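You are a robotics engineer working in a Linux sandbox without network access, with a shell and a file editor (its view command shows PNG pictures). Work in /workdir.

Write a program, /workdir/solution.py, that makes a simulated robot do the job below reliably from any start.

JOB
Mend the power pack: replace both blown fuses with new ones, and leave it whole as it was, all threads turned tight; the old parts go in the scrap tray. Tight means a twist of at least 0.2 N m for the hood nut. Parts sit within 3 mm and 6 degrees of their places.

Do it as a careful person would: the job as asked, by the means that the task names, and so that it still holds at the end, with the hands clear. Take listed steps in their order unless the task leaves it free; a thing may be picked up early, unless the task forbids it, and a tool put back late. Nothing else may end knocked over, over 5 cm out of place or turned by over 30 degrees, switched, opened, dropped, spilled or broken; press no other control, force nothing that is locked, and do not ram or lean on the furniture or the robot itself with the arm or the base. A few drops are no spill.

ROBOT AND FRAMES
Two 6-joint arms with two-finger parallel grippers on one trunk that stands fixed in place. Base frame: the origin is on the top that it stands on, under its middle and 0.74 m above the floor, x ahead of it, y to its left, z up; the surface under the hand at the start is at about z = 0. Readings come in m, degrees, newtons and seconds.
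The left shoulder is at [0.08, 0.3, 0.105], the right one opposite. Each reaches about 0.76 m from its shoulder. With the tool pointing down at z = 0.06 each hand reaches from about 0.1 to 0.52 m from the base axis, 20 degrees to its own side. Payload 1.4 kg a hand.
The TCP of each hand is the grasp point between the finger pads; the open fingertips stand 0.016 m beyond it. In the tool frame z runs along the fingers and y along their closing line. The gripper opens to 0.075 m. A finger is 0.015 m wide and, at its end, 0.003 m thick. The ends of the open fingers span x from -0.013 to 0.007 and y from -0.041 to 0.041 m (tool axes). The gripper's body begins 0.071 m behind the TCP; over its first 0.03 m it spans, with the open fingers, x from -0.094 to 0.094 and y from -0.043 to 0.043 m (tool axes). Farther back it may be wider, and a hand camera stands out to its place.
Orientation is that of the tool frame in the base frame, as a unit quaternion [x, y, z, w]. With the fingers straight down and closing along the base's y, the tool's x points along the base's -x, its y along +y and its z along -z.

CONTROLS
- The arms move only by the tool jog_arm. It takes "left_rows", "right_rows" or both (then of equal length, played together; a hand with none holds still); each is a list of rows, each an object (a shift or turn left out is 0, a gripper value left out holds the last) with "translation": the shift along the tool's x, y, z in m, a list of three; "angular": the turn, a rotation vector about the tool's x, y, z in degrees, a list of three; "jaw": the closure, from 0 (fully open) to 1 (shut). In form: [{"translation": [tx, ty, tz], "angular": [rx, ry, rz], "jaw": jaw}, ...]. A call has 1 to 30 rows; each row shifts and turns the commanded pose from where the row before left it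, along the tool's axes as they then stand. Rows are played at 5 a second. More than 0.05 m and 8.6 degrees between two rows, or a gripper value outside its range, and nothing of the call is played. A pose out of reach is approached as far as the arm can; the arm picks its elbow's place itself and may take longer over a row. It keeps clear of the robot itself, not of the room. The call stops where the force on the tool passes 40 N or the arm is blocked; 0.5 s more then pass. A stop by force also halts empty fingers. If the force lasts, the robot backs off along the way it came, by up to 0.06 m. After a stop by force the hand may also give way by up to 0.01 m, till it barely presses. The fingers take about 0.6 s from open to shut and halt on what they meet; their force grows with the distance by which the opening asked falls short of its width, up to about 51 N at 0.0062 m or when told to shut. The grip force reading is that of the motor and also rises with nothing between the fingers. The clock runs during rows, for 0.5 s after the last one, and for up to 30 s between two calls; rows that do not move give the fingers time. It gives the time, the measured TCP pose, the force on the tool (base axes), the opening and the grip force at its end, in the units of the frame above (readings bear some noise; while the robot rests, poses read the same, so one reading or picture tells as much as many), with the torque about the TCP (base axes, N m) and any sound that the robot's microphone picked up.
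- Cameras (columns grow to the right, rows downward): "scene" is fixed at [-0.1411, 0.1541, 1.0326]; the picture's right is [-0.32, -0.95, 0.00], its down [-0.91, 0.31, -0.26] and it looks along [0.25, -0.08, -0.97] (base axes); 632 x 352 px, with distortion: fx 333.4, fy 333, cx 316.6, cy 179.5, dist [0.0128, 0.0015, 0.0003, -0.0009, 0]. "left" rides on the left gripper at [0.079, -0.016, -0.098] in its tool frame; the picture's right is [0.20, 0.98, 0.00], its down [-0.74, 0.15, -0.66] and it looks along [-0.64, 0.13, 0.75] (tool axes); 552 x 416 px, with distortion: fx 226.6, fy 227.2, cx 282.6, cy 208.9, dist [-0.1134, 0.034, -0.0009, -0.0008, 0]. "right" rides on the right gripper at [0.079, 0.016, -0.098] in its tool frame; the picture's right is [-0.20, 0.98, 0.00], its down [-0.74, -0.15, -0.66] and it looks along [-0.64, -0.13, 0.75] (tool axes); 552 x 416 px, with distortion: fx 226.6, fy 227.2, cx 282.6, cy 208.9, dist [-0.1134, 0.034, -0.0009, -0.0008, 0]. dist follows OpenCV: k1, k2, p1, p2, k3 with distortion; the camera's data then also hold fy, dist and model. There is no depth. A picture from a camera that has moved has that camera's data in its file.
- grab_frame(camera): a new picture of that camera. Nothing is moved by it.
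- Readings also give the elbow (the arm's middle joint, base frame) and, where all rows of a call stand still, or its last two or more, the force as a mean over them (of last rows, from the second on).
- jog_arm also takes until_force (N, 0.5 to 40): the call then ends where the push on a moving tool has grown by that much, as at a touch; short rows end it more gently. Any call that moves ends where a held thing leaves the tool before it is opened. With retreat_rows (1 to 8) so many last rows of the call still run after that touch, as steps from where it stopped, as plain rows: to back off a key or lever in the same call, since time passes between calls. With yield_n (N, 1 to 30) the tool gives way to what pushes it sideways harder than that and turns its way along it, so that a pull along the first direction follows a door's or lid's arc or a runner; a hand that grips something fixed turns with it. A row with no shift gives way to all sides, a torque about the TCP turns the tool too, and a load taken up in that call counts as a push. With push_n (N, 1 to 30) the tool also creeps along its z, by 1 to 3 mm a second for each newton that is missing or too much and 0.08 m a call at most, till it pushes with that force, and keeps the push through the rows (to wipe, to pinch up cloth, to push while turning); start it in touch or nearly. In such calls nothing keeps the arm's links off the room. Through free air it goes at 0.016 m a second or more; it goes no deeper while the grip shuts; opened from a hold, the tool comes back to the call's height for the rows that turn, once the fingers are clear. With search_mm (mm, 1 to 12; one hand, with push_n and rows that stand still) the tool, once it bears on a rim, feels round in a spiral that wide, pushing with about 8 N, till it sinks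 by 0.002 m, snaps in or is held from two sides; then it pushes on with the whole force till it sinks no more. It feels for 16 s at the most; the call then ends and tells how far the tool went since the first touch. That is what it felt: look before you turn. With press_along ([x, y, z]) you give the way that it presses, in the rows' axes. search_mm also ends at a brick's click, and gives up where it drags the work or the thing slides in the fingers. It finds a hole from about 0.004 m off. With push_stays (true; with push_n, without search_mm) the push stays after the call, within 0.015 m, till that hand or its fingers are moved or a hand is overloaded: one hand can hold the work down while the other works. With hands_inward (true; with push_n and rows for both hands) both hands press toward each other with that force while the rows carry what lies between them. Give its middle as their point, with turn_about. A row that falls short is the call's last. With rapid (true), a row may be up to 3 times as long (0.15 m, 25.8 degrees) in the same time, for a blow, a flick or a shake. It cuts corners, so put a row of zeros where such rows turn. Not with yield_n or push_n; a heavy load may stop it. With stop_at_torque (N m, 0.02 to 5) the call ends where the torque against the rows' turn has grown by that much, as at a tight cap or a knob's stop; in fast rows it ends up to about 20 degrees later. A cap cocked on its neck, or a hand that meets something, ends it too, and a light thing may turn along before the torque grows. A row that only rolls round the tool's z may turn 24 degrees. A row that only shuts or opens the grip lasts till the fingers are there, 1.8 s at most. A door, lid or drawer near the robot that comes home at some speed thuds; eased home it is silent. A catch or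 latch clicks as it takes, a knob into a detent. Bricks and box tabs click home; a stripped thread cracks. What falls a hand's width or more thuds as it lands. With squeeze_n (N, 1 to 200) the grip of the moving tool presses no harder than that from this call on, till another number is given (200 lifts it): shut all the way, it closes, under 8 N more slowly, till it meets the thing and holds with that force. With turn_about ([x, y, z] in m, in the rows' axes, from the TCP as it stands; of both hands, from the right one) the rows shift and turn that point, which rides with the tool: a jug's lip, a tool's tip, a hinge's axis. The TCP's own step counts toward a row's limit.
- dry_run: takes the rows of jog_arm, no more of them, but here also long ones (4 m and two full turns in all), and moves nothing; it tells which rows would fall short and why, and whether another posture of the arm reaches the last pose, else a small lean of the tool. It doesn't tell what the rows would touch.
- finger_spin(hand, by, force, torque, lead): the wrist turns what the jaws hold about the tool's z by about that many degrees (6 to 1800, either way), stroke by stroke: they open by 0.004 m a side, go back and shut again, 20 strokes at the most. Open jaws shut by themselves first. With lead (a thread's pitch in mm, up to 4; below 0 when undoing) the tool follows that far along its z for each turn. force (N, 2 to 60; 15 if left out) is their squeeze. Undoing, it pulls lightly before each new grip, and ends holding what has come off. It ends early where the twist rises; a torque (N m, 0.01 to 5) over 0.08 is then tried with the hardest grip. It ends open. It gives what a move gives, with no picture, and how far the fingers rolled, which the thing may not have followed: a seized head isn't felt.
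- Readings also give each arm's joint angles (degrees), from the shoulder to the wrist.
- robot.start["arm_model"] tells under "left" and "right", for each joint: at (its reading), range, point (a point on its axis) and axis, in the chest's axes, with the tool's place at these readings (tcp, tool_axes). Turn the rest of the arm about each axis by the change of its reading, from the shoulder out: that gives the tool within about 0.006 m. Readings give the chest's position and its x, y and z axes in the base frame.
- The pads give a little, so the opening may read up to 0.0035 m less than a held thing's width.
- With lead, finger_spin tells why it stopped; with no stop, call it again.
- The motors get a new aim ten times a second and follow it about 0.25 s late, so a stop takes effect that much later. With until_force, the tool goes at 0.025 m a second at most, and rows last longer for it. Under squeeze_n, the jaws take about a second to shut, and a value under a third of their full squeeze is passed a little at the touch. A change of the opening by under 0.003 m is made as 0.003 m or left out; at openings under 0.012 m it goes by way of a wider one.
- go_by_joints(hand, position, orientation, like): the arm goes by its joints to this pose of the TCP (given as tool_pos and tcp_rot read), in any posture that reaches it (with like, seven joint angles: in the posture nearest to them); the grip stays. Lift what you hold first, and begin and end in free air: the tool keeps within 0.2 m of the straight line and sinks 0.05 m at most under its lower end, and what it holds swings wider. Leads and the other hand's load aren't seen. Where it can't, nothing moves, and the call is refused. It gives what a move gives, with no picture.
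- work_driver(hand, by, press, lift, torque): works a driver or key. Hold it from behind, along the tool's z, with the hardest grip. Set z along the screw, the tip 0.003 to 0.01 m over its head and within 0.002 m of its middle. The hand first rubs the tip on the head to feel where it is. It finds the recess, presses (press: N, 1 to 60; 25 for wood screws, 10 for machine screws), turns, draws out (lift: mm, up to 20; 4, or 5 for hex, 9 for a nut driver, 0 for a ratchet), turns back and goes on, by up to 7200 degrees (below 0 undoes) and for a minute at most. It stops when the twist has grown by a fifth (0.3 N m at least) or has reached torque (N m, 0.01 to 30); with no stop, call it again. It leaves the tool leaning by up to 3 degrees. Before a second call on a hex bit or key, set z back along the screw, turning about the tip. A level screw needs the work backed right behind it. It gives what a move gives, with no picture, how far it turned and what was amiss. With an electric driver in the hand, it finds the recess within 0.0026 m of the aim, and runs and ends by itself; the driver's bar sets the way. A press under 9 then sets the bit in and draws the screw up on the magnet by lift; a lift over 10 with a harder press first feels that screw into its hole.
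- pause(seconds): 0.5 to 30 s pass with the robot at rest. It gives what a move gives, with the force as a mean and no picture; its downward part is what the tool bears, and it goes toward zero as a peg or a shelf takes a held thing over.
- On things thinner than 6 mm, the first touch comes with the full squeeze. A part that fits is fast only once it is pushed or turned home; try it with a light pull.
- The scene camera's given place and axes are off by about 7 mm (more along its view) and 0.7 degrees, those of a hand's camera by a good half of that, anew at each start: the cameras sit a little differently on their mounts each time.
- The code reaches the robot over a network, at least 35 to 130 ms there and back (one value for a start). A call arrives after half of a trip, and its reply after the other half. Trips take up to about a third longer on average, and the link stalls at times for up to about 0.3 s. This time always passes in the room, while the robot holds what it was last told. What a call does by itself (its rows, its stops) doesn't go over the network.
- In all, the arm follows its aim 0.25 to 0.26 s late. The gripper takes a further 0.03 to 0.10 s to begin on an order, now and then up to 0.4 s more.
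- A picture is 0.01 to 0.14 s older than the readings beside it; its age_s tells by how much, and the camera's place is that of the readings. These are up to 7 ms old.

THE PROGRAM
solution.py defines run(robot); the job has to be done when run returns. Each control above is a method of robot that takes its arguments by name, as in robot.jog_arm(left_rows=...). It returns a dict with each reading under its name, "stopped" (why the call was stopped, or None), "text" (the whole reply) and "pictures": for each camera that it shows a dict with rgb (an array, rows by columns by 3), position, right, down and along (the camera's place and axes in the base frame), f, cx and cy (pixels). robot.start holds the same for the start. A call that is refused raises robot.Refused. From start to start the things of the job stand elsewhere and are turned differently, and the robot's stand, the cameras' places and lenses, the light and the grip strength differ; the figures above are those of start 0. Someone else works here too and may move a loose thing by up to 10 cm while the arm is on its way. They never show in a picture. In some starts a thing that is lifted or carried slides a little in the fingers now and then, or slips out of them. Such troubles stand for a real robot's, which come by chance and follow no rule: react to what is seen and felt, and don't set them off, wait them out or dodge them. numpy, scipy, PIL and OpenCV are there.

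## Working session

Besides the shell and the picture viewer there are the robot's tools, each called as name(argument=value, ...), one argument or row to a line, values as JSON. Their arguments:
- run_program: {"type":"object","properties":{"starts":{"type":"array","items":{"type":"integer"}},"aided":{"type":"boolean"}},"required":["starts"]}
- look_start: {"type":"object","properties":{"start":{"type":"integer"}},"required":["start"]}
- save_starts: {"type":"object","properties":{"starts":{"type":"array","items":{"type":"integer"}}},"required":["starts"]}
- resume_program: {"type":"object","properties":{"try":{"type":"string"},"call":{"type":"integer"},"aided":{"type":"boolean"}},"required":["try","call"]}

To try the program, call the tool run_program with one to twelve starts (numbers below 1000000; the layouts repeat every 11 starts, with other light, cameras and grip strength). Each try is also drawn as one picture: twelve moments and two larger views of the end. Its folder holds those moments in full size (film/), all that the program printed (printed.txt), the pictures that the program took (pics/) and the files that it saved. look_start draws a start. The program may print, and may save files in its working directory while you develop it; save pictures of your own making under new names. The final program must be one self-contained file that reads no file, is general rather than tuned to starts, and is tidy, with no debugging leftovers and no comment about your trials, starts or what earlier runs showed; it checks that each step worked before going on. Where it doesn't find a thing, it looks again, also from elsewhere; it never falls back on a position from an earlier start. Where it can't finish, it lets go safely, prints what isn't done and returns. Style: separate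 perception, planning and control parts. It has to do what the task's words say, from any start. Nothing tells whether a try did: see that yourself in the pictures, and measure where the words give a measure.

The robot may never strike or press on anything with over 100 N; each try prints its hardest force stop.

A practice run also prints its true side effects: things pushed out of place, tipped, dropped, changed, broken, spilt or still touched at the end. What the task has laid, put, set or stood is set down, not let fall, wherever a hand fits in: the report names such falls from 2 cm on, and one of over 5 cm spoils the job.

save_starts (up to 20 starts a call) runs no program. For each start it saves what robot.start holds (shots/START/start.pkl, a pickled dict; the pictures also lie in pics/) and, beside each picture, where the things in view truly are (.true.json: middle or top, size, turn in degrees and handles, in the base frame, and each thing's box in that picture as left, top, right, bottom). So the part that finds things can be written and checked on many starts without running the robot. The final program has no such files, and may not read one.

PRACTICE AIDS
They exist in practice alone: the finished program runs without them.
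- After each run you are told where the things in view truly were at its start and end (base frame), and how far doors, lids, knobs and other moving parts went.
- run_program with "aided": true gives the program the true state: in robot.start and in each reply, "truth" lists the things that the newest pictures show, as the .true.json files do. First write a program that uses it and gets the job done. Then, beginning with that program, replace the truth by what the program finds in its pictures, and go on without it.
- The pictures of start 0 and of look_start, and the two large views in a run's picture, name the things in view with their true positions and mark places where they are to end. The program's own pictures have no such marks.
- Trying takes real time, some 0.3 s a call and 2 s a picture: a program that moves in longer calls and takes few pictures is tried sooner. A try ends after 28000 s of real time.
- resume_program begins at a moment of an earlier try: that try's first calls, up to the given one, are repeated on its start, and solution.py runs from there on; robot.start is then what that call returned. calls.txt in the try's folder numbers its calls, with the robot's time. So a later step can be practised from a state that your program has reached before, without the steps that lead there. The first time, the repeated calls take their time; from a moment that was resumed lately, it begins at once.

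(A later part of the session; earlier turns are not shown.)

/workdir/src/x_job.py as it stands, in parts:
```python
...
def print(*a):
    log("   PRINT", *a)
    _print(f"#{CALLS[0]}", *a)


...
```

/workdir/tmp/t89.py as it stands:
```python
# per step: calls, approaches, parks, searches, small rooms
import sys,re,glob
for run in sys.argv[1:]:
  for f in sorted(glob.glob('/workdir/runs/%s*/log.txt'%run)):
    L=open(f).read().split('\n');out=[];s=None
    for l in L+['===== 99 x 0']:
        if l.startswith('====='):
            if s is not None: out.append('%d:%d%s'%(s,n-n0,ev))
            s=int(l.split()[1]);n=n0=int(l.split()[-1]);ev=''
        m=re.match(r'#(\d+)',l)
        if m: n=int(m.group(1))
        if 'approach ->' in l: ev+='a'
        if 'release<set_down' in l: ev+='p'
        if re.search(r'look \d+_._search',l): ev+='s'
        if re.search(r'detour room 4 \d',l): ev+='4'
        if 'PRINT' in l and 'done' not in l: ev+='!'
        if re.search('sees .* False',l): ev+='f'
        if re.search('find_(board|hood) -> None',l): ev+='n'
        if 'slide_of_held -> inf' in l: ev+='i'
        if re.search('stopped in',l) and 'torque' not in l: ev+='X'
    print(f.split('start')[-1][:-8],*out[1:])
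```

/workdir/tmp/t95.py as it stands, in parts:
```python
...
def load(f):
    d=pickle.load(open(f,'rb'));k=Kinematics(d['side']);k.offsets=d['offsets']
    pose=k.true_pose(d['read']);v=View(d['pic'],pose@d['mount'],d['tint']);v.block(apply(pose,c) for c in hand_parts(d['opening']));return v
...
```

run_program(
  starts=[66,67,68,69,70,71,72,73,74,75,76],
  aided=true,
)

```text
start 66: the program ran to its end; ended at 1205 s after 801 calls; force stops 0; side effects: pp fuse1 on the floor; picture: runs/053_start66/film.png
truly, at the start (base frame, m): power pack hood middle [0.135, -0.06, 0.082], turned -90.0 degrees; new fuse middle [0.0, 0.119, 0.005], turned -70.0 degrees; new fuse middle [0.125, -0.19, 0.005], turned 124.0 degrees; hood nut middle [0.135, 0.012, 0.097], turned -90.0 degrees; hood nut middle [0.135, -0.132, 0.097], turned -90.0 degrees; scrap tray top [0.19, 0.155, 0.004], turned -90.0 degrees; scrap tray middle [0.19, 0.155, 0.011], turned -90.0 degrees; power pack leaflet middle [0.43, -0.016, 0.133], turned -107.0 degrees; nail brush middle [0.46, 0.62, 0.137], turned -10.0 degrees; power pack chassis middle [0.135, -0.06, 0.051], turned -90.0 degrees; safety goggles middle [0.3, 0.66, 0.157], turned -75.0 degrees; fuse rest middle [0.065, 0.145, 0.011], turned -90.0 degrees; cross screwdriver middle [0.62, 0.64, 0.135], turned -70.0 degrees
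truly, at the end (base frame, m): power pack hood middle [0.263, -0.398, 0.036], turned -180.0 degrees; orange relay middle [0.168, -0.091, 0.067], turned -91.0 degrees; new fuse middle [0.107, -0.031, 0.061], turned 89.0 degrees; hood nut middle [0.202, -0.241, 0.007], turned -141.0 degrees; blown fuse middle [0.187, 0.182, 0.009], turned -90.0 degrees; scrap tray top [0.19, 0.155, 0.004], turned -90.0 degrees; scrap tray middle [0.19, 0.155, 0.011], turned -90.0 degrees; power pack leaflet middle [0.435, -0.02, 0.133], turned -108.0 degrees; fuse rest middle [0.065, 0.145, 0.011], turned -90.0 degrees; power pack chassis middle [0.134, -0.06, 0.051], turned -91.0 degrees
#114 Trying to take the first nut off: LET FALL nut at (175.0 27.5 122.3 | yaw 173.8 tilt 1.3).
#205 Trying to take the second nut off: the nut slipped out of the fingers.
#230 Trying to take the second nut off: LET FALL nut at (160.0 -252.7 44.2 | yaw 149.2 tilt 0.3).
#364 Trying to fit the first new fuse: LET FALL new fuse at (-0.7 146.8 97.0 | yaw -3.6 tilt 19.3).
#692 Trying to fit the second new fuse: the fingers didn't shut on the new fuse.
#739 Trying to fit the second new fuse: the fingers didn't shut on the new fuse.
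#759 Trying to fit the second new fuse: the fingers didn't shut on the new fuse.
#781 Trying to fit the second new fuse: the fingers didn't shut on the new fuse.
#801 Trying to fit the second new fuse: the fingers didn't shut on the new fuse.
#801 FAILED 9 fit the second new fuse

start 67: the program ran to its end; ended at 1327 s after 912 calls; force stops 0; side effects: pp fuse0 is still touched; picture: runs/053_start67/film.png
truly, at the start (base frame, m): power pack hood middle [0.135, -0.06, 0.082], turned -90.0 degrees; new fuse middle [0.013, 0.094, 0.015], turned 46.0 degrees; new fuse middle [0.114, 0.076, 0.005], turned -61.0 degrees; hood nut middle [0.135, 0.012, 0.097], turned -90.0 degrees; hood nut middle [0.135, -0.132, 0.097], turned -90.0 degrees; scrap tray top [0.19, 0.155, 0.004], turned -90.0 degrees; scrap tray middle [0.19, 0.155, 0.011], turned -90.0 degrees; nail brush middle [0.46, 0.62, 0.137], turned -10.0 degrees; power pack leaflet middle [0.4, -0.181, 0.133], turned -105.0 degrees; safety goggles middle [0.3, 0.66, 0.157], turned -75.0 degrees; cross screwdriver middle [0.62, 0.64, 0.135], turned -70.0 degrees; power pack chassis middle [0.135, -0.06, 0.051], turned -90.0 degrees; fuse rest middle [0.025, 0.108, 0.011], turned -120.0 degrees
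truly, at the end (base frame, m): power pack hood middle [0.209, -0.458, 0.036], turned 149.0 degrees; orange relay middle [0.169, -0.09, 0.067], turned -90.0 degrees; new fuse middle [0.107, -0.031, 0.069], turned 90.0 degrees; new fuse middle [0.107, -0.089, 0.061], turned -90.0 degrees; hood nut middle [0.335, 0.193, 0.007], turned 7.0 degrees; hood nut middle [0.194, -0.24, 0.007], turned -76.0 degrees; blown fuse middle [0.196, 0.179, 0.009], turned -58.0 degrees; blown fuse middle [0.2, 0.136, 0.009], turned 1.0 degrees; scrap tray top [0.197, 0.155, 0.004], turned -89.0 degrees; power pack chassis middle [0.135, -0.06, 0.051], turned -90.0 degrees; fuse rest middle [0.023, 0.105, 0.011], turned -120.0 degrees; scrap tray middle [0.197, 0.155, 0.011], turned -89.0 degrees; safety goggles middle [0.3, 0.66, 0.157], turned -75.0 degrees; power pack leaflet middle [0.401, -0.181, 0.133], turned -105.0 degrees; nail brush middle [0.46, 0.62, 0.137], turned -10.0 degrees
#240 Trying to put the first blown fuse in the tray: LET FALL blown fuse at (193.1 161.3 60.2 | yaw 90.1 tilt 0.5).
#366 Trying to fit the first new fuse: LET FALL new fuse at (244.9 -92.3 91.4 | yaw -89.8 tilt 3.5).
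#446 Trying to fit the second new fuse: LET FALL new fuse at (47.8 97.3 56.6 | yaw -118.8 tilt 4.9).
#699 Trying to fit the second new fuse: the new fuse is nowhere to be seen.
#912 step 9     return _play(self, aims, opening, **options)
  File "solution.py", line 1521, in play
    reply = self.robot.jog_arm(**{f"{self.side}_rows": rows}, **options)
  File "solution.py", line 2382, in call
    raise RuntimeError("too many calls in this step")
RuntimeError: too many calls in this step

start 68: the program ran to its end; ended at 367 s after 221 calls; force stops 0; side effects: none; picture: runs/053_start68/film.png
truly, at the start (base frame, m): power pack hood middle [0.135, -0.06, 0.082], turned -90.0 degrees; new fuse middle [0.126, 0.053, 0.005], turned 0.0 degrees; new fuse middle [0.265, -0.063, 0.005], turned -125.0 degrees; hood nut middle [0.135, 0.012, 0.097], turned -90.0 degrees; hood nut middle [0.135, -0.132, 0.097], turned -90.0 degrees; scrap tray top [0.19, 0.155, 0.004], turned -90.0 degrees; power pack leaflet middle [0.451, -0.097, 0.133], turned -89.0 degrees; scrap tray middle [0.19, 0.155, 0.011], turned -90.0 degrees; power pack chassis middle [0.135, -0.06, 0.051], turned -90.0 degrees; nail brush middle [0.46, 0.62, 0.137], turned -10.0 degrees; fuse rest middle [0.065, 0.145, 0.011], turned -90.0 degrees; cross screwdriver middle [0.62, 0.64, 0.135], turned -70.0 degrees
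truly, at the end (base frame, m): power pack hood middle [0.135, -0.06, 0.082], turned -90.0 degrees; new fuse middle [0.126, 0.053, 0.005], turned 0.0 degrees; new fuse middle [0.265, -0.063, 0.005], turned -125.0 degrees; hood nut middle [0.324, 0.214, 0.007], turned 12.0 degrees; hood nut middle [0.089, -0.164, 0.013], turned -58.0 degrees; scrap tray top [0.19, 0.155, 0.004], turned -90.0 degrees; power pack chassis middle [0.135, -0.06, 0.051], turned -90.0 degrees; scrap tray middle [0.19, 0.155, 0.011], turned -90.0 degrees; fuse rest middle [0.065, 0.145, 0.011], turned -90.0 degrees; nail brush middle [0.46, 0.62, 0.137], turned -10.0 degrees; power pack leaflet middle [0.451, -0.097, 0.133], turned -89.0 degrees
#179 Trying to take the second nut off: LET FALL nut at (140.6 -135.0 130.0 | yaw -1.4 tilt 6.5).
#197 Trying to take the second nut off: no hand gets at the nut on edge.
#205 Trying to take the second nut off: no hand gets at the nut on edge.
#213 Trying to take the second nut off: no hand gets at the nut on edge.
#221 Trying to take the second nut off: no hand gets at the nut on edge.
#221 FAILED 4 take the second nut off

start 69: the program ran to its end; ended at 1580 s after 1126 calls; force stops 0; side effects: none; picture: runs/053_start69/film.png
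truly, at the start (base frame, m): power pack hood middle [0.135, -0.06, 0.082], turned -90.0 degrees; new fuse middle [0.245, -0.027, 0.005], turned -121.0 degrees; new fuse middle [-0.022, 0.178, 0.005], turned -136.0 degrees; hood nut middle [0.135, 0.012, 0.097], turned -90.0 degrees; hood nut middle [0.135, -0.132, 0.097], turned -90.0 degrees; scrap tray top [0.19, 0.155, 0.004], turned -90.0 degrees; power pack leaflet middle [0.449, -0.09, 0.133], turned -85.0 degrees; scrap tray middle [0.19, 0.155, 0.011], turned -90.0 degrees; power pack chassis middle [0.135, -0.06, 0.051], turned -90.0 degrees; nail brush middle [0.46, 0.62, 0.137], turned -10.0 degrees; safety goggles middle [0.3, 0.66, 0.157], turned -75.0 degrees; fuse rest middle [0.065, 0.145, 0.011], turned -90.0 degrees; cross screwdriver middle [0.62, 0.64, 0.135], turned -70.0 degrees
truly, at the end (base frame, m): power pack hood middle [0.136, -0.059, 0.082], turned -90.0 degrees; hood nut middle [0.135, 0.012, 0.097], turned 88.0 degrees; hood nut middle [0.135, -0.132, 0.097], turned 35.0 degrees; blown fuse middle [0.188, 0.181, 0.009], turned -90.0 degrees; blown fuse middle [0.193, 0.136, 0.009], turned 0.0 degrees; scrap tray top [0.19, 0.155, 0.004], turned -90.0 degrees; scrap tray middle [0.19, 0.155, 0.011], turned -90.0 degrees; safety goggles middle [0.3, 0.66, 0.157], turned -75.0 degrees; fuse rest middle [0.065, 0.145, 0.011], turned -90.0 degrees; power pack leaflet middle [0.449, -0.09, 0.133], turned -85.0 degrees; power pack chassis middle [0.135, -0.06, 0.051], turned -90.0 degrees
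#119 Trying to take the first nut off: LET FALL nut at (152.5 23.2 129.6 | yaw -145.2 tilt 1.4).
#211 Trying to take the second nut off: the nut slipped out of the fingers.
#309 Trying to take the second nut off: the nut on edge slipped out of the fingers.
#404 Trying to put the second blown fuse in the tray: LET FALL blown fuse at (187.8 84.4 62.4 | yaw 156.7 tilt 1.9).
#444 Trying to put the second blown fuse in the tray: the blown fuse isn't where it was seen.
#591 Trying to fit the second new fuse: LET FALL new fuse at (214.0 -28.5 117.1 | yaw -116.4 tilt 4.3).
#727 Trying to screw the first nut tight: the nut has slid in the fingers.
#840 Trying to screw the second nut tight: the nut on edge slipped out of the fingers.
#907 Trying to screw the second nut tight: the nut on edge isn't where it was seen.
#940 Trying to screw the second nut tight: LET FALL nut at (258.7 -57.0 54.0 | yaw 88.6 tilt 7.7).
#965 Trying to screw the second nut tight: the overturned nut slipped out of the fingers.
#1126 done 1126

start 70: the program ran to its end; ended at 973 s after 652 calls; force stops 0; side effects: none; picture: runs/053_start70/film.png
truly, at the start (base frame, m): power pack hood middle [0.135, -0.06, 0.082], turned -90.0 degrees; new fuse middle [0.218, 0.065, 0.005], turned -172.0 degrees; new fuse middle [0.039, -0.117, 0.005], turned -156.0 degrees; hood nut middle [0.135, 0.012, 0.097], turned -90.0 degrees; hood nut middle [0.135, -0.132, 0.097], turned -90.0 degrees; scrap tray top [0.19, 0.155, 0.004], turned -90.0 degrees; scrap tray middle [0.19, 0.155, 0.011], turned -90.0 degrees; nail brush middle [0.46, 0.62, 0.137], turned -10.0 degrees; power pack leaflet middle [0.411, -0.056, 0.133], turned -98.0 degrees; fuse rest middle [0.065, 0.145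, 0.011], turned -90.0 degrees; safety goggles middle [0.3, 0.66, 0.157], turned -75.0 degrees; cross screwdriver middle [0.62, 0.64, 0.135], turned -70.0 degrees; power pack chassis middle [0.135, -0.06, 0.051], turned -90.0 degrees
truly, at the end (base frame, m): power pack hood middle [0.135, -0.059, 0.082], turned -90.0 degrees; hood nut middle [0.135, 0.012, 0.097], turned -51.0 degrees; hood nut middle [0.135, -0.132, 0.097], turned -75.0 degrees; blown fuse middle [0.19, 0.181, 0.009], turned -60.0 degrees; blown fuse middle [0.191, 0.135, 0.009], turned 0.0 degrees; scrap tray top [0.19, 0.155, 0.004], turned -90.0 degrees; scrap tray middle [0.19, 0.155, 0.011], turned -90.0 degrees; safety goggles middle [0.3, 0.66, 0.157], turned -75.0 degrees; fuse rest middle [0.065, 0.145, 0.011], turned -90.0 degrees; power pack leaflet middle [0.411, -0.056, 0.133], turned -98.0 degrees; power pack chassis middle [0.135, -0.06, 0.051], turned -90.0 degrees; nail brush middle [0.46, 0.62, 0.137], turned -10.0 degrees
#114 Trying to take the first nut off: LET FALL nut at (300.9 190.6 56.4 | yaw -173.1 tilt 0.6).
#159 Trying to take the first nut off: the overturned nut slipped out of the fingers.
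#187 Trying to take the first nut off: the nut on edge slipped out of the fingers.
#652 done 652

start 71: the program ran to its end; ended at 945 s after 625 calls; force stops 0; side effects: none; picture: runs/053_start71/film.png
truly, at the start (base frame, m): power pack hood middle [0.135, -0.06, 0.082], turned -90.0 degrees; new fuse middle [0.105, 0.092, 0.005], turned 162.0 degrees; new fuse middle [-0.012, 0.201, 0.005], turned 103.0 degrees; hood nut middle [0.135, 0.012, 0.097], turned -90.0 degrees; hood nut middle [0.135, -0.132, 0.097], turned -90.0 degrees; scrap tray top [0.19, 0.155, 0.004], turned -90.0 degrees; power pack leaflet middle [0.433, -0.06, 0.133], turned -75.0 degrees; scrap tray middle [0.19, 0.155, 0.011], turned -90.0 degrees; power pack chassis middle [0.135, -0.06, 0.051], turned -90.0 degrees; nail brush middle [0.46, 0.62, 0.137], turned -10.0 degrees; safety goggles middle [0.3, 0.66, 0.157], turned -75.0 degrees; fuse rest middle [0.065, 0.145, 0.011], turned -90.0 degrees; cross screwdriver middle [0.62, 0.64, 0.135], turned -70.0 degrees
truly, at the end (base frame, m): power pack hood middle [0.135, -0.06, 0.082], turned -90.0 degrees; hood nut middle [0.135, 0.012, 0.097], turned -34.0 degrees; hood nut middle [0.135, -0.132, 0.097], turned -53.0 degrees; blown fuse middle [0.187, 0.18, 0.009], turned -90.0 degrees; blown fuse middle [0.193, 0.134, 0.009], turned 0.0 degrees; scrap tray top [0.19, 0.155, 0.004], turned -90.0 degrees; scrap tray middle [0.19, 0.155, 0.011], turned -90.0 degrees; safety goggles middle [0.3, 0.66, 0.157], turned -75.0 degrees; fuse rest middle [0.065, 0.145, 0.011], turned -90.0 degrees; power pack chassis middle [0.135, -0.06, 0.051], turned -90.0 degrees; nail brush middle [0.46, 0.62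, 0.137], turned -10.0 degrees; power pack leaflet middle [0.433, -0.06, 0.133], turned -75.0 degrees
#120 Trying to take the first nut off: LET FALL nut at (211.6 59.1 134.6 | yaw -141.8 tilt 3.1).
#541 Trying to screw the second nut tight: LET FALL nut at (277.5 -163.1 43.1 | yaw -139.9 tilt 0.5).
#625 done 625

start 72: the program ran to its end; ended at 961 s after 634 calls; force stops 0; side effects: none; picture: runs/053_start72/film.png
truly, at the start (base frame, m): power pack hood middle [0.135, -0.06, 0.082], turned -90.0 degrees; new fuse middle [0.0, 0.2, 0.005], turned 114.0 degrees; new fuse middle [0.1, 0.066, 0.005], turned 141.0 degrees; hood nut middle [0.135, 0.012, 0.097], turned -90.0 degrees; hood nut middle [0.135, -0.132, 0.097], turned -90.0 degrees; scrap tray top [0.19, 0.155, 0.004], turned -90.0 degrees; scrap tray middle [0.19, 0.155, 0.011], turned -90.0 degrees; power pack leaflet middle [0.454, -0.019, 0.133], turned -76.0 degrees; nail brush middle [0.46, 0.62, 0.137], turned -10.0 degrees; power pack chassis middle [0.135, -0.06, 0.051], turned -90.0 degrees; fuse rest middle [0.065, 0.145, 0.011], turned -90.0 degrees; cross screwdriver middle [0.62, 0.64, 0.135], turned -70.0 degrees
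truly, at the end (base frame, m): power pack hood middle [0.135, -0.059, 0.082], turned -90.0 degrees; hood nut middle [0.135, 0.012, 0.097], turned -119.0 degrees; hood nut middle [0.135, -0.132, 0.097], turned 94.0 degrees; blown fuse middle [0.186, 0.183, 0.009], turned -60.0 degrees; blown fuse middle [0.194, 0.135, 0.009], turned 0.0 degrees; scrap tray top [0.19, 0.155, 0.004], turned -90.0 degrees; scrap tray middle [0.19, 0.155, 0.011], turned -90.0 degrees; fuse rest middle [0.065, 0.145, 0.011], turned -90.0 degrees; power pack chassis middle [0.135, -0.06, 0.051], turned -90.0 degrees; power pack leaflet middle [0.454, -0.019, 0.133], turned -76.0 degrees
#183 Trying to take the second nut off: LET FALL nut at (220.9 -141.8 119.2 | yaw -97.8 tilt 0.9).
#634 done 634

start 73: the program ran to its end; ended at 883 s after 598 calls; force stops 0; side effects: pp chassis is still touched; picture: runs/053_start73/film.png
truly, at the start (base frame, m): power pack hood middle [0.135, -0.06, 0.082], turned -90.0 degrees; new fuse middle [0.255, -0.035, 0.005], turned 23.0 degrees; new fuse middle [0.092, 0.106, 0.005], turned 86.0 degrees; hood nut middle [0.135, 0.012, 0.097], turned -90.0 degrees; hood nut middle [0.135, -0.132, 0.097], turned -90.0 degrees; scrap tray top [0.19, 0.155, 0.004], turned -90.0 degrees; power pack leaflet middle [0.428, -0.133, 0.133], turned -81.0 degrees; scrap tray middle [0.19, 0.155, 0.011], turned -90.0 degrees; power pack chassis middle [0.135, -0.06, 0.051], turned -90.0 degrees; nail brush middle [0.46, 0.62, 0.137], turned -10.0 degrees; safety goggles middle [0.3, 0.66, 0.157], turned -75.0 degrees; fuse rest middle [0.056, 0.157, 0.011], turned -88.0 degrees; cross screwdriver middle [0.62, 0.64, 0.135], turned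 -70.0 degrees
truly, at the end (base frame, m): power pack hood middle [0.226, -0.417, 0.036], turned 90.0 degrees; orange relay middle [0.169, -0.09, 0.067], turned -90.0 degrees; new fuse middle [0.124, -0.091, 0.051], turned 82.0 degrees; new fuse middle [0.107, -0.031, 0.061], turned 90.0 degrees; hood nut middle [0.333, 0.175, 0.007], turned 29.0 degrees; hood nut middle [0.248, -0.218, 0.007], turned -16.0 degrees; blown fuse middle [0.191, 0.182, 0.009], turned -90.0 degrees; blown fuse middle [0.19, 0.133, 0.009], turned -180.0 degrees; scrap tray top [0.19, 0.155, 0.004], turned -90.0 degrees; power pack chassis middle [0.135, -0.06, 0.051], turned -90.0 degrees; scrap tray middle [0.19, 0.155, 0.011], turned -90.0 degrees; fuse rest middle [0.055, 0.159, 0.011], turned -85.0 degrees; power pack leaflet middle [0.428, -0.133, 0.133], turned -81.0 degrees; safety goggles middle [0.3, 0.66, 0.157], turned -75.0 degrees; nail brush middle [0.46, 0.62, 0.137], turned -10.0 degrees
#116 Trying to take the first nut off: LET FALL nut at (320.2 181.8 97.4 | yaw 180.0 tilt 0.2).
#283 Trying to put the second blown fuse in the tray: LET FALL blown fuse at (179.1 44.7 116.8 | yaw 142.3 tilt 3.7).
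#327 Trying to put the second blown fuse in the tray: the blown fuse isn't where it was seen.
#414 Trying to fit the first new fuse: LET FALL new fuse at (86.5 44.0 99.4 | yaw 142.5 tilt 3.7).
#517 Trying to fit the second new fuse: LET FALL new fuse at (116.0 -90.8 121.5 | yaw -98.3 tilt 7.6).
#539 Trying to fit the second new fuse: the fingers didn't shut on the new fuse.
#559 Trying to fit the second new fuse: the fingers didn't shut on the new fuse.
#579 Trying to fit the second new fuse: the fingers didn't shut on the new fuse.
#598 Trying to fit the second new fuse: the fingers didn't shut on the new fuse.
#598 FAILED 9 fit the second new fuse

start 74: the program ran to its end; ended at 1121 s after 827 calls; force stops 0; side effects: blown fuse was let fall 4 cm into its place; picture: runs/053_start74/film.png
truly, at the start (base frame, m): power pack hood middle [0.135, -0.06, 0.082], turned -90.0 degrees; new fuse middle [0.249, -0.067, 0.005], turned 140.0 degrees; new fuse middle [-0.037, 0.131, 0.005], turned -71.0 degrees; hood nut middle [0.135, 0.012, 0.097], turned -90.0 degrees; hood nut middle [0.135, -0.132, 0.097], turned -90.0 degrees; scrap tray top [0.19, 0.155, 0.004], turned -90.0 degrees; scrap tray middle [0.19, 0.155, 0.011], turned -90.0 degrees; power pack leaflet middle [0.427, -0.035, 0.133], turned -89.0 degrees; power pack chassis middle [0.135, -0.06, 0.051], turned -90.0 degrees; nail brush middle [0.46, 0.62, 0.137], turned -10.0 degrees; fuse rest middle [0.065, 0.145, 0.011], turned -90.0 degrees; cross screwdriver middle [0.62, 0.64, 0.135], turned -70.0 degrees
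truly, at the end (base frame, m): power pack hood middle [0.275, -0.393, 0.036], turned -179.0 degrees; orange relay middle [0.169, -0.09, 0.067], turned -90.0 degrees; new fuse middle [0.249, -0.067, 0.005], turned 140.0 degrees; new fuse middle [-0.037, 0.131, 0.005], turned -71.0 degrees; hood nut middle [0.265, 0.022, 0.007], turned -134.0 degrees; hood nut middle [0.226, -0.217, 0.007], turned -51.0 degrees; blown fuse middle [0.107, -0.032, 0.068], turned -90.0 degrees; blown fuse middle [0.107, -0.089, 0.061], turned -90.0 degrees; scrap tray top [0.19, 0.155, 0.004], turned -90.0 degrees; power pack chassis middle [0.135, -0.06, 0.051], turned -90.0 degrees; fuse rest middle [0.065, 0.145, 0.011], turned -90.0 degrees; scrap tray middle [0.19, 0.155, 0.011], turned -90.0 degrees; power pack leaflet middle [0.427, -0.035, 0.133], turned -89.0 degrees
#234 Trying to put the first blown fuse in the tray: LET FALL blown fuse at (105.9 -29.9 115.6 | yaw 88.8 tilt 2.3).
#446 Trying to put the first blown fuse in the tray: the blown fuse isn't where it was seen.
#648 Trying to put the first blown fuse in the tray: the blown fuse isn't where it was seen.
#827 step 6 lution.py", line 2409, in play
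    "/ %.1f" % turn_between(self.read, aims[-1])[2], "Fz", r[s + "_force"][2], "Tz", r[s + "_ft_torque"][2], "w%.1f g%.0f" % (self.opening * 1e3, r[s + "_grasp_force"]),
                                                           ~^^^^^^^^^^^^^^
KeyError: 'right_force'

start 75: the program ran to its end; ended at 1249 s after 1006 calls; force stops 0; side effects: none; picture: runs/053_start75/film.png
truly, at the start (base frame, m): power pack hood middle [0.135, -0.06, 0.082], turned -90.0 degrees; new fuse middle [-0.024, 0.161, 0.005], turned 96.0 degrees; new fuse middle [-0.045, 0.121, 0.005], turned -61.0 degrees; hood nut middle [0.135, 0.012, 0.097], turned -90.0 degrees; hood nut middle [0.135, -0.132, 0.097], turned -90.0 degrees; scrap tray top [0.19, 0.155, 0.004], turned -90.0 degrees; power pack leaflet middle [0.416, -0.146, 0.133], turned -85.0 degrees; scrap tray middle [0.19, 0.155, 0.011], turned -90.0 degrees; power pack chassis middle [0.135, -0.06, 0.051], turned -90.0 degrees; nail brush middle [0.46, 0.62, 0.137], turned -10.0 degrees; fuse rest middle [0.063, 0.155, 0.011], turned -86.0 degrees; safety goggles middle [0.3, 0.66, 0.157], turned -75.0 degrees; cross screwdriver middle [0.62, 0.64, 0.135], turned -70.0 degrees
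truly, at the end (base frame, m): power pack hood middle [0.214, -0.42, 0.036], turned 89.0 degrees; orange relay middle [0.168, -0.091, 0.067], turned -90.0 degrees; new fuse middle [-0.024, 0.161, 0.005], turned 96.0 degrees; new fuse middle [-0.045, 0.121, 0.005], turned -61.0 degrees; blown fuse middle [0.107, -0.032, 0.067], turned -91.0 degrees; blown fuse middle [0.106, -0.089, 0.061], turned -90.0 degrees; scrap tray top [0.189, 0.164, 0.004], turned -86.0 degrees; power pack chassis middle [0.135, -0.06, 0.051], turned -90.0 degrees; fuse rest middle [0.063, 0.155, 0.011], turned -86.0 degrees; scrap tray middle [0.189, 0.164, 0.011], turned -86.0 degrees; safety goggles middle [0.3, 0.66, 0.157], turned -75.0 degrees; nail brush middle [0.46, 0.62, 0.137], turned -10.0 degrees; power pack leaflet middle [0.416, -0.146, 0.133], turned -85.0 degrees
#115 Trying to take the first nut off: the nut slipped out of the fingers.
#142 Trying to take the first nut off: the overturned nut slipped out of the fingers.
#220 Trying to take the first nut off: the nut on edge isn't where it was seen.
#271 Trying to take the first nut off: LET FALL nut at (323.2 236.6 41.7 | yaw 172.9 tilt 0.4).
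#421 Trying to put the first blown fuse in the tray: LET FALL blown fuse at (107.4 -32.5 87.9 | yaw 90.0 tilt 0.7).
#645 Trying to put the first blown fuse in the tray: the blown fuse isn't where it was seen.
#864 Trying to put the first blown fuse in the tray: the blown fuse isn't where it was seen.
#1006 step 6 lution.py", line 2409, in play
    "/ %.1f" % turn_between(self.read, aims[-1])[2], "Fz", r[s + "_force"][2], "Tz", r[s + "_ft_torque"][2], "w%.1f g%.0f" % (self.opening * 1e3, r[s + "_grasp_force"]),
                                                           ~^^^^^^^^^^^^^^
KeyError: 'right_force'

start 76: the program ran to its end; ended at 1216 s after 790 calls; force stops 0; side effects: none; picture: runs/053_start76/film.png
truly, at the start (base frame, m): power pack hood middle [0.135, -0.06, 0.082], turned -90.0 degrees; new fuse middle [0.09, 0.081, 0.005], turned 167.0 degrees; new fuse middle [-0.034, 0.08, 0.005], turned -161.0 degrees; hood nut middle [0.135, 0.012, 0.097], turned -90.0 degrees; hood nut middle [0.135, -0.132, 0.097], turned -90.0 degrees; scrap tray top [0.19, 0.155, 0.004], turned -90.0 degrees; power pack leaflet middle [0.375, -0.04, 0.133], turned -93.0 degrees; scrap tray middle [0.19, 0.155, 0.011], turned -90.0 degrees; nail brush middle [0.46, 0.62, 0.137], turned -10.0 degrees; power pack chassis middle [0.135, -0.06, 0.051], turned -90.0 degrees; safety goggles middle [0.3, 0.66, 0.157], turned -75.0 degrees; cross screwdriver middle [0.62, 0.64, 0.135], turned -70.0 degrees; fuse rest middle [-0.006, 0.159, 0.011], turned -104.0 degrees
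truly, at the end (base frame, m): power pack hood middle [0.136, -0.059, 0.082], turned -90.0 degrees; hood nut middle [0.135, 0.012, 0.097], turned 141.0 degrees; hood nut middle [0.135, -0.132, 0.097], turned -103.0 degrees; blown fuse middle [0.187, 0.182, 0.009], turned -90.0 degrees; blown fuse middle [0.19, 0.132, 0.009], turned 0.0 degrees; scrap tray top [0.19, 0.155, 0.004], turned -90.0 degrees; scrap tray middle [0.19, 0.155, 0.011], turned -90.0 degrees; safety goggles middle [0.3, 0.66, 0.157], turned -75.0 degrees; power pack chassis middle [0.135, -0.06, 0.051], turned -90.0 degrees; nail brush middle [0.46, 0.62, 0.137], turned -10.0 degrees; power pack leaflet middle [0.375, -0.04, 0.133], turned -93.0 degrees; fuse rest middle [-0.005, 0.16, 0.011], turned -105.0 degrees
#116 Trying to take the first nut off: LET FALL nut at (87.6 112.1 66.4 | yaw 129.4 tilt 0.3).
#277 Trying to put the second blown fuse in the tray: LET FALL blown fuse at (193.1 65.1 78.3 | yaw 150.6 tilt 2.6).
#348 Trying to fit the first new fuse: LET FALL new fuse at (-21.6 168.1 53.5 | yaw -10.5 tilt 3.7).
#386 Trying to fit the first new fuse: the fingers didn't shut on the new fuse.
#502 Trying to fit the second new fuse: LET FALL new fuse at (108.5 -46.7 104.4 | yaw 68.0 tilt 7.0).
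#790 done 790
```

```bash
cd /workdir/tmp; python3 t89.py 053; cat lg.py; grep -n "TRUTH" ../runs/053_start66/log.txt | cut -c1-420
```

```text
66 1:51 2:0 3:89!sap 4:113X!sa!sap 5:23p 6:24p 7:21p 8:80aa!saa 9:387afsfsfsfsfsfsfsfsfsfsfsf4444sfsfsfsfsfsfsfsfsfsfsfsfsfsfsfsfsfsfsfsfsfsf44444sfsfsfsfsfsfsf44444sfsfsfsfsfsfsfsfsfsfsafsfsfsfsfsfsfsa!afsfsfsfsfsfsfsaf!afff!afff!afff!!
67 1:53 2:0 3:67p 4:69p 5:26p 6:66!safsap 7:22p 8:96apa!sa 9:500aa!sfsfsf4444sfsfsfsfsfsfsfsfsfsfsfsfsfsfsfsfsf44444sfsfsfsfsfsfsf4444sfsfsfsfsfsfsfsfsfsfsfsfsfsfsfsfsfsfsfsfsfsfsfsfsfsfsfsfsfsfsfsfsf!sfsfsf4444sfsfsfsfsfsfsfsfsfsfsfsfsfsfsfsfsf44444sfsfsfsfsfsfsf44444sfsfsfsapa!
68 1:51 2:0 3:62p 4:99!sfsfsfsfs!sfs!sfs!sfs!!
69 1:51 2:0 3:96!sap 4:187X!sapfsapfsaX!sap 5:23p 6:24p 7:92!safsafsafsafsaf!saffip 8:75apa 9:109a!sapa 10:29a 11:117a!pa 12:308aX!sfsapaaaaa!aa!saX!sapaaapa
70 1:51 2:0 3:173!saaaX!saX!saap 4:65p 5:23p 6:23p 7:22p 8:36a 9:40a 10:34a 11:86a 12:84a
71 1:51 2:0 3:96!sap 4:64p 5:22p 6:23p 7:22p 8:32a 9:37a 10:30a 11:123apa 12:110a!sa
72 1:51 2:0 3:67p 4:107!saaaap 5:24p 6:23p 7:21p 8:46aa 9:74apa 10:32a 11:85a 12:89a
73 1:51 2:0 3:94!sap 4:64p 5:23p 6:26p 7:96!safsaaafsaf!safffip 8:93apa!sa 9:138apa!sa!a!a!a!!
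74 1:51n 2:0 3:68p 4:65p 5:23p 6:607!sfsfsfsfsf44444safsfsfsfsfsf44444safsfsfsfsfsf44444sfsafsfsfsfsfsf44444safsfsfsfsfsf44444saf!sfsfsfsfsf44444sfsfsfsfsfsfsfsafsfsfsafsfsfsfsf44444sfsafsfsfsfsfsf44444safsfsfsfsfsf44444saf!sfsfsfsfsf44444safsfsfsfsf44444sfsafsfsfsfsfsf44444safsfsfsfsfsf44444safsfsfsf!
75 1:51 2:0 3:246X!saX!saapfsaaaaaf!safsaafsaai!sap 4:72p 5:25p 6:600!sfsfsfsfsf4444safsfsfsfsfsf4444sfsfsafsfsfsfsf4444sfsfsfsafsfsfsfsfsf4444safsfsfsfsfsf444saf!sfsfsfsfsf4444sfsfsafsfsfsfsf444sfsafsfsfsfsfsf444safsfsfsfsf4444sfsafsfsfsfsfsf444saf!sfsfsfsf444sfsfsfsafsfsfsfsfsf4444sfsfsafsfsfsfsf4444sfsaf!
76 1:51 2:0 3:94!sfsap 4:64p 5:22p 6:22p 7:48!sap 8:165aa!sa!aapafsa 9:78a!sfsa 10:58aapa 11:92a 12:81a
# usage: lg.py RUN_start from to [exclude-regex]
import sys,re,glob
f=glob.glob('/workdir/runs/'+sys.argv[1].replace(':','_start')+'/log.txt')[0];a,b=int(sys.argv[2]),int(sys.argv[3]);n=0
ex=sys.argv[4] if len(sys.argv)>4 else r'settle<|dry:|look \d|TRUTH|slide_of'
for l in open(f):
    m=re.match(r'#(\d+)|   look (\d+)',l)
    if m: n=int(m.group(1) or m.group(2))
    if a<=n<=b and not re.search(ex,l):
        l=re.sub(r'stopped in row.*?: (.{22}).*',r'STOP \1',l.rstrip());l=re.sub(r' \d+\.\d\ds$','',l)
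        l=l.replace('press<move<','mv<').replace('go<try_to_go<','go<').replace('press<','').replace('<insert_fuse','').replace(' | yaw',' y').replace(' tilt ',' t').replace('   ',' ')
        print(l[:150])
9:   TRUTH hood[135, -60, 82]-90.0/0 newfuse[0, 119, 5]-70.0/0 newfuse[125, -190, 5]124.0/0 hoodnut[135, 12, 97]-90.0/0 hoodnut[135, -132, 97]-90.0/0 scraptray[190, 155, 11]-90.0/0 safetygoggles[300, 660, 157]-75.0/1 fuserest[65, 145, 11]-90.0/0 nailbrush[460, 620, 137]-10.0/0 chassis[135, -60, 51]-90.0/0
54:   TRUTH hood[135, -60, 82]-90.0/0 newfuse[0, 119, 5]-70.0/0 newfuse[125, -190, 5]124.0/0 hoodnut[135, 12, 97]-90.0/0 hoodnut[135, -132, 97]-90.0/0 chassis[135, -60, 51]-90.0/0 fuserest[65, 145, 11]-90.0/0 scraptray[190, 155, 11]-90.0/0
67:   TRUTH hood[135, -60, 82]-90.0/0 newfuse[0, 119, 5]-70.0/0 newfuse[125, -190, 5]124.0/0 hoodnut[135, 12, 97]-90.0/0 hoodnut[135, -132, 97]-90.0/0 chassis[135, -60, 51]-90.0/0 fuserest[65, 145, 11]-90.0/0 scraptray[190, 155, 11]-90.0/0
167:   TRUTH hood[135, -60, 82]-90.0/0 newfuse[0, 119, 5]-70.0/0 newfuse[125, -190, 5]124.0/0 hoodnut[262, 36, 7]6.0/0 hoodnut[135, -132, 97]-90.0/0 scraptray[190, 155, 11]-90.0/0 chassis[135, -60, 51]-90.0/0 fuserest[65, 145, 11]-90.0/0
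296:   TRUTH hood[134, -60, 82]-91.0/0 newfuse[0, 119, 5]-70.0/0 newfuse[-348, -211, -735]139.0/68 hoodnut[262, 36, 7]6.0/0 hoodnut[202, -241, 7]-141.0/0 chassis[134, -60, 51]-91.0/0 scraptray[190, 155, 11]-90.0/0 safetygoggles[300, 660, 157]-75.0/1 fuserest[65, 145, 11]-90.0/0 nailbrush[460, 620, 137]-10.0/0
330:   TRUTH hood[263, -398, 36]-180.0/0 orangerelay[168, -91, 67]-91.0/0 newfuse[0, 119, 5]-70.0/0 newfuse[-348, -211, -735]139.0/68 hoodnut[262, 36, 7]6.0/0 hoodnut[202, -241, 7]-141.0/0 blownfuse[107, -31, 61]-91.0/0 blownfuse[106, -89, 61]-91.0/0 chassis[134, -60, 51]-91.0/0 scraptray[190, 155, 11]-90.0/0 fuserest[65, 145, 11]-90.0/0 safetygoggles[300, 660, 157]-75.0/1 nailbrush[460, 620, 137]-10.0/0
361:   TRUTH hood[263, -398, 36]-180.0/0 orangerelay[168, -91, 67]-91.0/0 newfuse[0, 119, 5]-70.0/0 newfuse[-348, -211, -735]139.0/68 hoodnut[262, 36, 7]6.0/0 hoodnut[202, -241, 7]-141.0/0 blownfuse[187, 182, 9]-90.0/0 blownfuse[106, -89, 61]-91.0/0 scraptray[190, 155, 11]-90.0/0 fuserest[65, 145, 11]-90.0/0 chassis[134, -60, 51]-91.0/0
390:   TRUTH hood[263, -398, 36]-180.0/0 orangerelay[168, -91, 67]-91.0/0 newfuse[0, 119, 5]-70.0/0 newfuse[-348, -211, -735]139.0/68 hoodnut[262, 36, 7]6.0/0 hoodnut[202, -241, 7]-141.0/0 blownfuse[187, 182, 9]-90.0/0 blownfuse[191, 136, 9]0.0/1 scraptray[190, 155, 11]-90.0/0 fuserest[65, 145, 11]-90.0/0 chassis[134, -60, 51]-91.0/0
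503:   TRUTH hood[263, -398, 36]-180.0/0 orangerelay[168, -91, 67]-91.0/0 newfuse[107, -31, 61]89.0/17 newfuse[-348, -211, -735]139.0/68 hoodnut[262, 36, 7]6.0/0 hoodnut[202, -241, 7]-141.0/0 blownfuse[187, 182, 9]-90.0/0 blownfuse[191, 136, 9]0.0/1 chassis[134, -60, 51]-91.0/0 fuserest[65, 145, 11]-90.0/0 scraptray[190, 155, 11]-90.0/0
948:   TRUTH hood[263, -398, 36]-180.0/0 newfuse[107, -31, 61]89.0/17 newfuse[-348, -211, -735]139.0/68 hoodnut[262, 36, 7]6.0/0 hoodnut[202, -241, 7]-141.0/0 scraptray[190, 155, 11]-90.0/0 fuserest[65, 145, 11]-90.0/0 chassis[134, -60, 51]-91.0/0 nailbrush[460, 620, 137]-10.0/0
```

```bash
cd /workdir/tmp; python3 lg.py 053:66 196 262; for f in ../runs/053_start66/2[0-5]*.pkl; do python3 - "$f" <<'E'
import pickle,sys
d=pickle.load(open(sys.argv[1],'rb'));print(sys.argv[1][-24:],[(o['name'][-8:],o['centre'],o['yaw'],o['tilt']) for o in d['truth'] if 'centre' in o and o['name'] in('new fuse','hood nut','power pack chassis','power pack leaflet')])
E
done
```

```text
#196 r play<press 4 (135.2 -128.5 117.0 y-174 t0.9) lag 0.6 0.5 10.5 / 0.0 Fz -11.2 Tz -0.03 w24.5 g29
#197 r play<press 3 (135.2 -127.1 116.6 y-174 t0.5) lag 0.7 -0.6 -0.1 / -0.1 Fz 3.3 Tz -0.03 w24.5 g30
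#198 r play<release<regrip 1 (135.2 -128.0 115.7 y-174 t0.9) lag 0.7 0.3 0.8 / 0.0 Fz -0.3 Tz -0.03 w39.5 g0
#199 r play<swing<regrip 14 (133.3 -128.4 114.0 y-53 t0.5) lag 0.9 0.0 2.0 / -0.5 Fz 0.7 Tz 0.03 w39.5 g0
#200 r play<grip<regrip 1 (133.9 -127.6 114.7 y-53 t0.2) lag 0.3 -0.8 0.8 / -0.1 Fz 0.4 Tz 0.03 w24.5 g29
#201 r play<swing<stroke 14 (134.9 -127.9 116.7 y-173 t0.7) lag -0.7 -0.5 -0.7 / 0.0 Fz 1.5 Tz -0.02 w24.5 g30
#202 r play<press 3 (133.5 -129.5 124.3 y-174 t0.1) lag 1.4 1.5 3.5 / 0.2 Fz -2.6 Tz 0.03 w24.5 g30
#203 r play<press 2 (132.1 -131.2 141.0 y-174 t3.5) lag 1.4 1.7 3.3 / 0.2 Fz 1.2 Tz -0.03 w24.5 g30
#205 r play<go<try_to_go 33 (164.4 -193.9 138.0 y109 t3.3) lag 36.6 -25.4 -69.4 / -139.2 Fz 1.2 Tz 0.01 w0.0 g0 STOP the held thing left th
 PRINT Trying to take the second nut off: the nut slipped out of the fingers.
#206 l play<stop_pressing<get_clear 1 (255.7 351.7 162.1 y14 t0.1) lag 0.6 0.7 -0.8 / 0.2 Fz -1.8 Tz 0.01 w36.7 g0  thud
#207 r play<release<get_clear 1 (164.5 -194.1 138.2 y109 t3.3) lag -0.1 0.2 -0.2 / 0.1 Fz -0.5 Tz -0.01 w11.9 g0
#208 r play<press 3 (163.8 -194.6 159.3 y110 t6.9) lag 0.6 0.5 0.8 / -0.1 Fz -1.6 Tz 0.03 w11.9 g0
#210 r play<go<try_to_go 10 (212.5 -188.7 159.3 y36 t4.0) lag 1.2 0.4 0.7 / -0.3 Fz -1.6 Tz 0.02 w11.9 g0
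 sees nut True table (163.6 -250.8 7.0 y -70.6 t0.0)
#213 r play<go<try_to_go 9 (163.6 -250.2 65.6 y-30 t0.1) lag -0.8 -0.1 -0.0 / -0.1 Fz 1.2 Tz -0.06 w42.0 g0
 approach -> ('right', Grasp(width=0.026, gap=0.008, yaw=40, lean=0, roll=0.0, offset=0.0))
 sees nut True table (161.6 -251.6 7.0 y -70.6 t0.0)
#215 r play<press 4 (161.6 -251.1 41.3 y-31 t0.2) lag -0.8 0.0 -0.8 / 0.0 Fz -0.1 Tz -0.01 w42.0 g0
 sees nut True table (161.0 -251.5 7.0 y -70.6 t0.0)
#218 r play<press 2 (161.0 -251.3 27.2 y-31 t0.2) lag -0.8 0.3 -1.6 / 0.0 Fz 0.4 Tz 0.01 w42.0 g0
 sees nut True table (160.2 -251.0 7.0 y -70.6 t0.0)
#221 r play<press 2 (159.9 -251.1 19.1 y-31 t0.2) lag -0.5 0.5 -0.5 / 0.0 Fz 0.7 Tz -0.03 w42.0 g0
#222 r play<press 2 (160.1 -251.0 14.6 y-31 t0.2) lag -0.7 0.5 -1.0 / 0.1 Fz 3.1 Tz 0.02 w42.0 g0
#223 r play<press 2 (160.1 -250.9 14.3 y-31 t0.2) lag -0.6 0.4 -5.8 / 0.0 Fz 7.6 Tz 0.01 w42.0 g0
#224 r play<stop_pressing<touch 1 (160.2 -251.0 14.6 y-31 t0.1) lag -0.1 0.1 -0.3 / 0.0 Fz 1.1 Tz 0.02 w42.0 g0
 touch -> -1.0
#225 r play<grip<take_hold 1 (160.1 -251.4 14.8 y-31 t0.2) lag 0.0 0.5 -0.5 / 0.1 Fz 1.3 Tz -0.02 w24.8 g28
 best_fit nut moved [-0.1  0. 0. ] 0.66
#227 r play<press 5 (159.4 -252.3 53.0 y-31 t0.3) lag 0.6 1.1 1.9 / 0.1 Fz -0.5 Tz 0.02 w24.8 g28
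#229 r play<go<try_to_go 2 (198.2 -240.8 64.4 y-30 t0.3) lag 1.1 1.2 1.4 / 0.3 Fz -1.0 Tz -0.03 w32.9 g0
 PRINT Trying to take the second nut off: LET FALL nut at (160.0 -252.7 44.2 y 149.2 t0.3).
#231 l play<stop_pressing<get_clear 1 (255.8 351.9 163.0 y14 t0.1) lag -0.1 -0.2 -0.9 / -0.0 Fz -0.9 Tz 0.02 w36.7 g0
#232 r play<stop_pressing<get_clear 1 (198.3 -241.1 64.6 y-30 t0.2) lag -0.1 0.3 -0.2 / -0.2 Fz 0.5 Tz -0.04 w32.9 g0
#233 r play<press 11 (198.9 -242.0 148.7 y-31 t3.9) lag -0.6 0.9 0.9 / 0.3 Fz 2.4 Tz -0.01 w32.9 g0
#235 r play<go<try_to_go 9 (213.1 -190.0 159.4 y36 t3.9) lag 0.6 1.7 0.6 / 0.4 Fz -1.9 Tz -0.06 w32.9 g0
 sees nut True table (166.0 -249.6 7.0 y 149.2 t0.0)
#238 r play<go<try_to_go 9 (165.6 -249.7 66.3 y-30 t0.1) lag -0.5 0.6 -0.8 / -0.4 Fz 0.8 Tz 0.02 w42.0 g0
 approach -> ('right', Grasp(width=0.026, gap=0.008, yaw=180, lean=0, roll=0.0, offset=0.0))
 sees nut True table (163.7 -250.8 7.0 y 149.2 t0.0)
#240 r play<press 4 (163.1 -250.8 41.2 y-31 t0.2) lag -0.2 0.5 -0.6 / -0.2 Fz 1.1 Tz -0.01 w42.0 g0
 sees nut True table (163.0 -250.4 7.0 y 149.2 t0.0)
#242 r play<press 2 (162.3 -250.9 25.6 y-31 t0.2) lag -0.1 1.0 0.0 / -0.1 Fz -0.8 Tz -0.03 w42.0 g0
 sees nut True table (162.2 -249.6 7.0 y 149.2 t0.0)
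#245 r play<press 2 (161.8 -249.4 19.4 y-31 t0.1) lag -0.5 0.3 -0.8 / -0.2 Fz 0.8 Tz -0.01 w42.0 g0
#246 r play<press 2 (162.3 -249.4 14.6 y-31 t0.2) lag -0.9 0.4 -1.0 / -0.2 Fz 2.9 Tz -0.01 w42.0 g0
#247 r play<press 2 (162.5 -249.6 14.3 y-31 t0.2) lag -1.0 0.6 -5.7 / -0.1 Fz 8.7 Tz -0.01 w42.0 g0
#248 r play<stop_pressing<touch 1 (162.2 -250.1 14.5 y-31 t0.2) lag 0.3 0.5 -0.2 / 0.0 Fz 1.3 Tz 0.01 w42.0 g0
 touch -> -1.1
#249 r play<grip<take_hold 1 (162.1 -250.6 14.3 y-30 t0.1) lag 0.4 1.0 0.0 / -0.2 Fz 1.3 Tz 0.0 w24.8 g28
 best_fit nut moved [-0.2  0. 0. ] 0.70
#251 r play<press 5 (161.6 -251.0 52.8 y-30 t0.2) lag 0.4 0.4 1.5 / -0.0 Fz -1.8 Tz 0.03 w24.8 g28
#253 r play<go<try_to_go 2 (198.4 -241.4 64.3 y-30 t0.2) lag 1.1 1.7 1.3 / 0.0 Fz -2.8 Tz 0.05 w24.8 g28
#254 r play<press 3 (200.8 -240.2 28.0 y-30 t0.1) lag -1.3 0.5 -0.4 / 0.1 Fz 1.0 Tz 0.02 w24.8 g28
#255 r play<press 3 (200.2 -240.2 18.4 y-30 t0.1) lag -0.7 0.5 0.2 / 0.1 Fz 0.5 Tz 0.0 w24.8 g27
#256 r play<press 2 (199.8 -239.7 13.6 y-30 t0.1) lag -0.3 -0.1 0.0 / -0.1 Fz 1.5 Tz 0.01 w24.8 g28
#257 r play<press 2 (200.0 -240.0 12.9 y-30 t0.1) lag -0.4 0.3 -4.3 / 0.1 Fz 6.3 Tz -0.03 w24.8 g28
#258 r play<stop_pressing<touch 1 (199.5 -239.7 13.2 y-30 t0.1) lag 0.5 -0.3 -0.3 / -0.1 Fz 1.4 Tz 0.02 w24.8 g28
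 touch -> -2.4
#259 r play<press 1 (198.7 -240.3 13.6 y-30 t0.2) lag 0.7 0.6 1.6 / 0.1 Fz -0.9 Tz 0.0 w24.8 g28
#260 r play<release<set_down 1 (199.1 -240.0 14.0 y-30 t0.2) lag 0.4 0.3 1.2 / 0.1 Fz -0.3 Tz 0.01 w36.7 g0
#261 r play<press 5 (198.3 -240.2 61.5 y-30 t0.3) lag 0.9 0.3 2.5 / -0.1 Fz -0.5 Tz 0.02 w36.7 g0
 sees nut True table (199.2 -240.2 7.0 y 149.9 t0.0)
 time None
===== 5 take the hood off call 262
start66/211_r_search.pkl [('new fuse', [0.0, 0.119, 0.005], -70.0, 0), ('new fuse', [-0.348, -0.211, -0.735], 139.0, 68), ('hood nut', [0.262, 0.036, 0.007], 6.0, 0), ('hood nut', [0.164, -0.252, 0.007], -154.0, 0), (' chassis', [0.134, -0.06, 0.051], -91.0, 0), (' leaflet', [0.43, -0.016, 0.133], -107.0, 0)]
art66/214_r_close_in.pkl [('new fuse', [0.0, 0.119, 0.005], -70.0, 0), ('new fuse', [-0.348, -0.211, -0.735], 139.0, 68), ('hood nut', [0.262, 0.036, 0.007], 6.0, 0), ('hood nut', [0.164, -0.252, 0.007], -154.0, 0), (' chassis', [0.134, -0.06, 0.051], -91.0, 0), (' leaflet', [0.43, -0.016, 0.133], -107.0, 0)]
art66/217_r_close_in.pkl [('new fuse', [0.0, 0.119, 0.005], -70.0, 0), ('new fuse', [-0.348, -0.211, -0.735], 139.0, 68), ('hood nut', [0.262, 0.036, 0.007], 6.0, 0), ('hood nut', [0.164, -0.252, 0.007], -154.0, 0), (' chassis', [0.134, -0.06, 0.051], -91.0, 0), (' leaflet', [0.43, -0.016, 0.133], -107.0, 0)]
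art66/220_r_close_in.pkl [('new fuse', [0.0, 0.119, 0.005], -70.0, 0), ('new fuse', [-0.348, -0.211, -0.735], 139.0, 68), ('hood nut', [0.262, 0.036, 0.007], 6.0, 0), ('hood nut', [0.164, -0.252, 0.007], -154.0, 0), (' chassis', [0.134, -0.06, 0.051], -91.0, 0), (' leaflet', [0.43, -0.016, 0.133], -107.0, 0)]
rt66/226_r_take_hold.pkl [('new fuse', [0.0, 0.119, 0.005], -70.0, 0), ('new fuse', [-0.348, -0.211, -0.735], 139.0, 68), ('hood nut', [0.262, 0.036, 0.007], 6.0, 0), ('hood nut', [0.164, -0.252, 0.007], -154.0, 0), (' chassis', [0.134, -0.06, 0.051], -91.0, 0), (' leaflet', [0.43, -0.016, 0.133], -107.0, 0)]
start66/236_r_search.pkl [('new fuse', [0.0, 0.119, 0.005], -70.0, 0), ('new fuse', [-0.348, -0.211, -0.735], 139.0, 68), ('hood nut', [0.262, 0.036, 0.007], 6.0, 0), ('hood nut', [0.166, -0.25, 0.007], -142.0, 0), (' chassis', [0.134, -0.06, 0.051], -91.0, 0), (' leaflet', [0.43, -0.016, 0.133], -107.0, 0)]
art66/239_r_close_in.pkl [('new fuse', [0.0, 0.119, 0.005], -70.0, 0), ('new fuse', [-0.348, -0.211, -0.735], 139.0, 68), ('hood nut', [0.262, 0.036, 0.007], 6.0, 0), ('hood nut', [0.166, -0.25, 0.007], -142.0, 0), (' chassis', [0.134, -0.06, 0.051], -91.0, 0), (' leaflet', [0.43, -0.016, 0.133], -107.0, 0)]
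art66/241_r_close_in.pkl [('new fuse', [0.0, 0.119, 0.005], -70.0, 0), ('new fuse', [-0.348, -0.211, -0.735], 139.0, 68), ('hood nut', [0.262, 0.036, 0.007], 6.0, 0), ('hood nut', [0.166, -0.25, 0.007], -142.0, 0), (' chassis', [0.134, -0.06, 0.051], -91.0, 0), (' leaflet', [0.43, -0.016, 0.133], -107.0, 0)]
art66/244_r_close_in.pkl [('new fuse', [0.0, 0.119, 0.005], -70.0, 0), ('new fuse', [-0.348, -0.211, -0.735], 139.0, 68), ('hood nut', [0.262, 0.036, 0.007], 6.0, 0), ('hood nut', [0.166, -0.25, 0.007], -142.0, 0), (' chassis', [0.134, -0.06, 0.051], -91.0, 0), (' leaflet', [0.43, -0.016, 0.133], -107.0, 0)]
rt66/250_r_take_hold.pkl [('new fuse', [0.0, 0.119, 0.005], -70.0, 0), ('new fuse', [-0.348, -0.211, -0.735], 139.0, 68), ('hood nut', [0.262, 0.036, 0.007], 6.0, 0), ('hood nut', [0.166, -0.251, 0.007], -142.0, 0), (' chassis', [0.134, -0.06, 0.051], -91.0, 0), (' leaflet', [0.43, -0.016, 0.133], -107.0, 0)]
```

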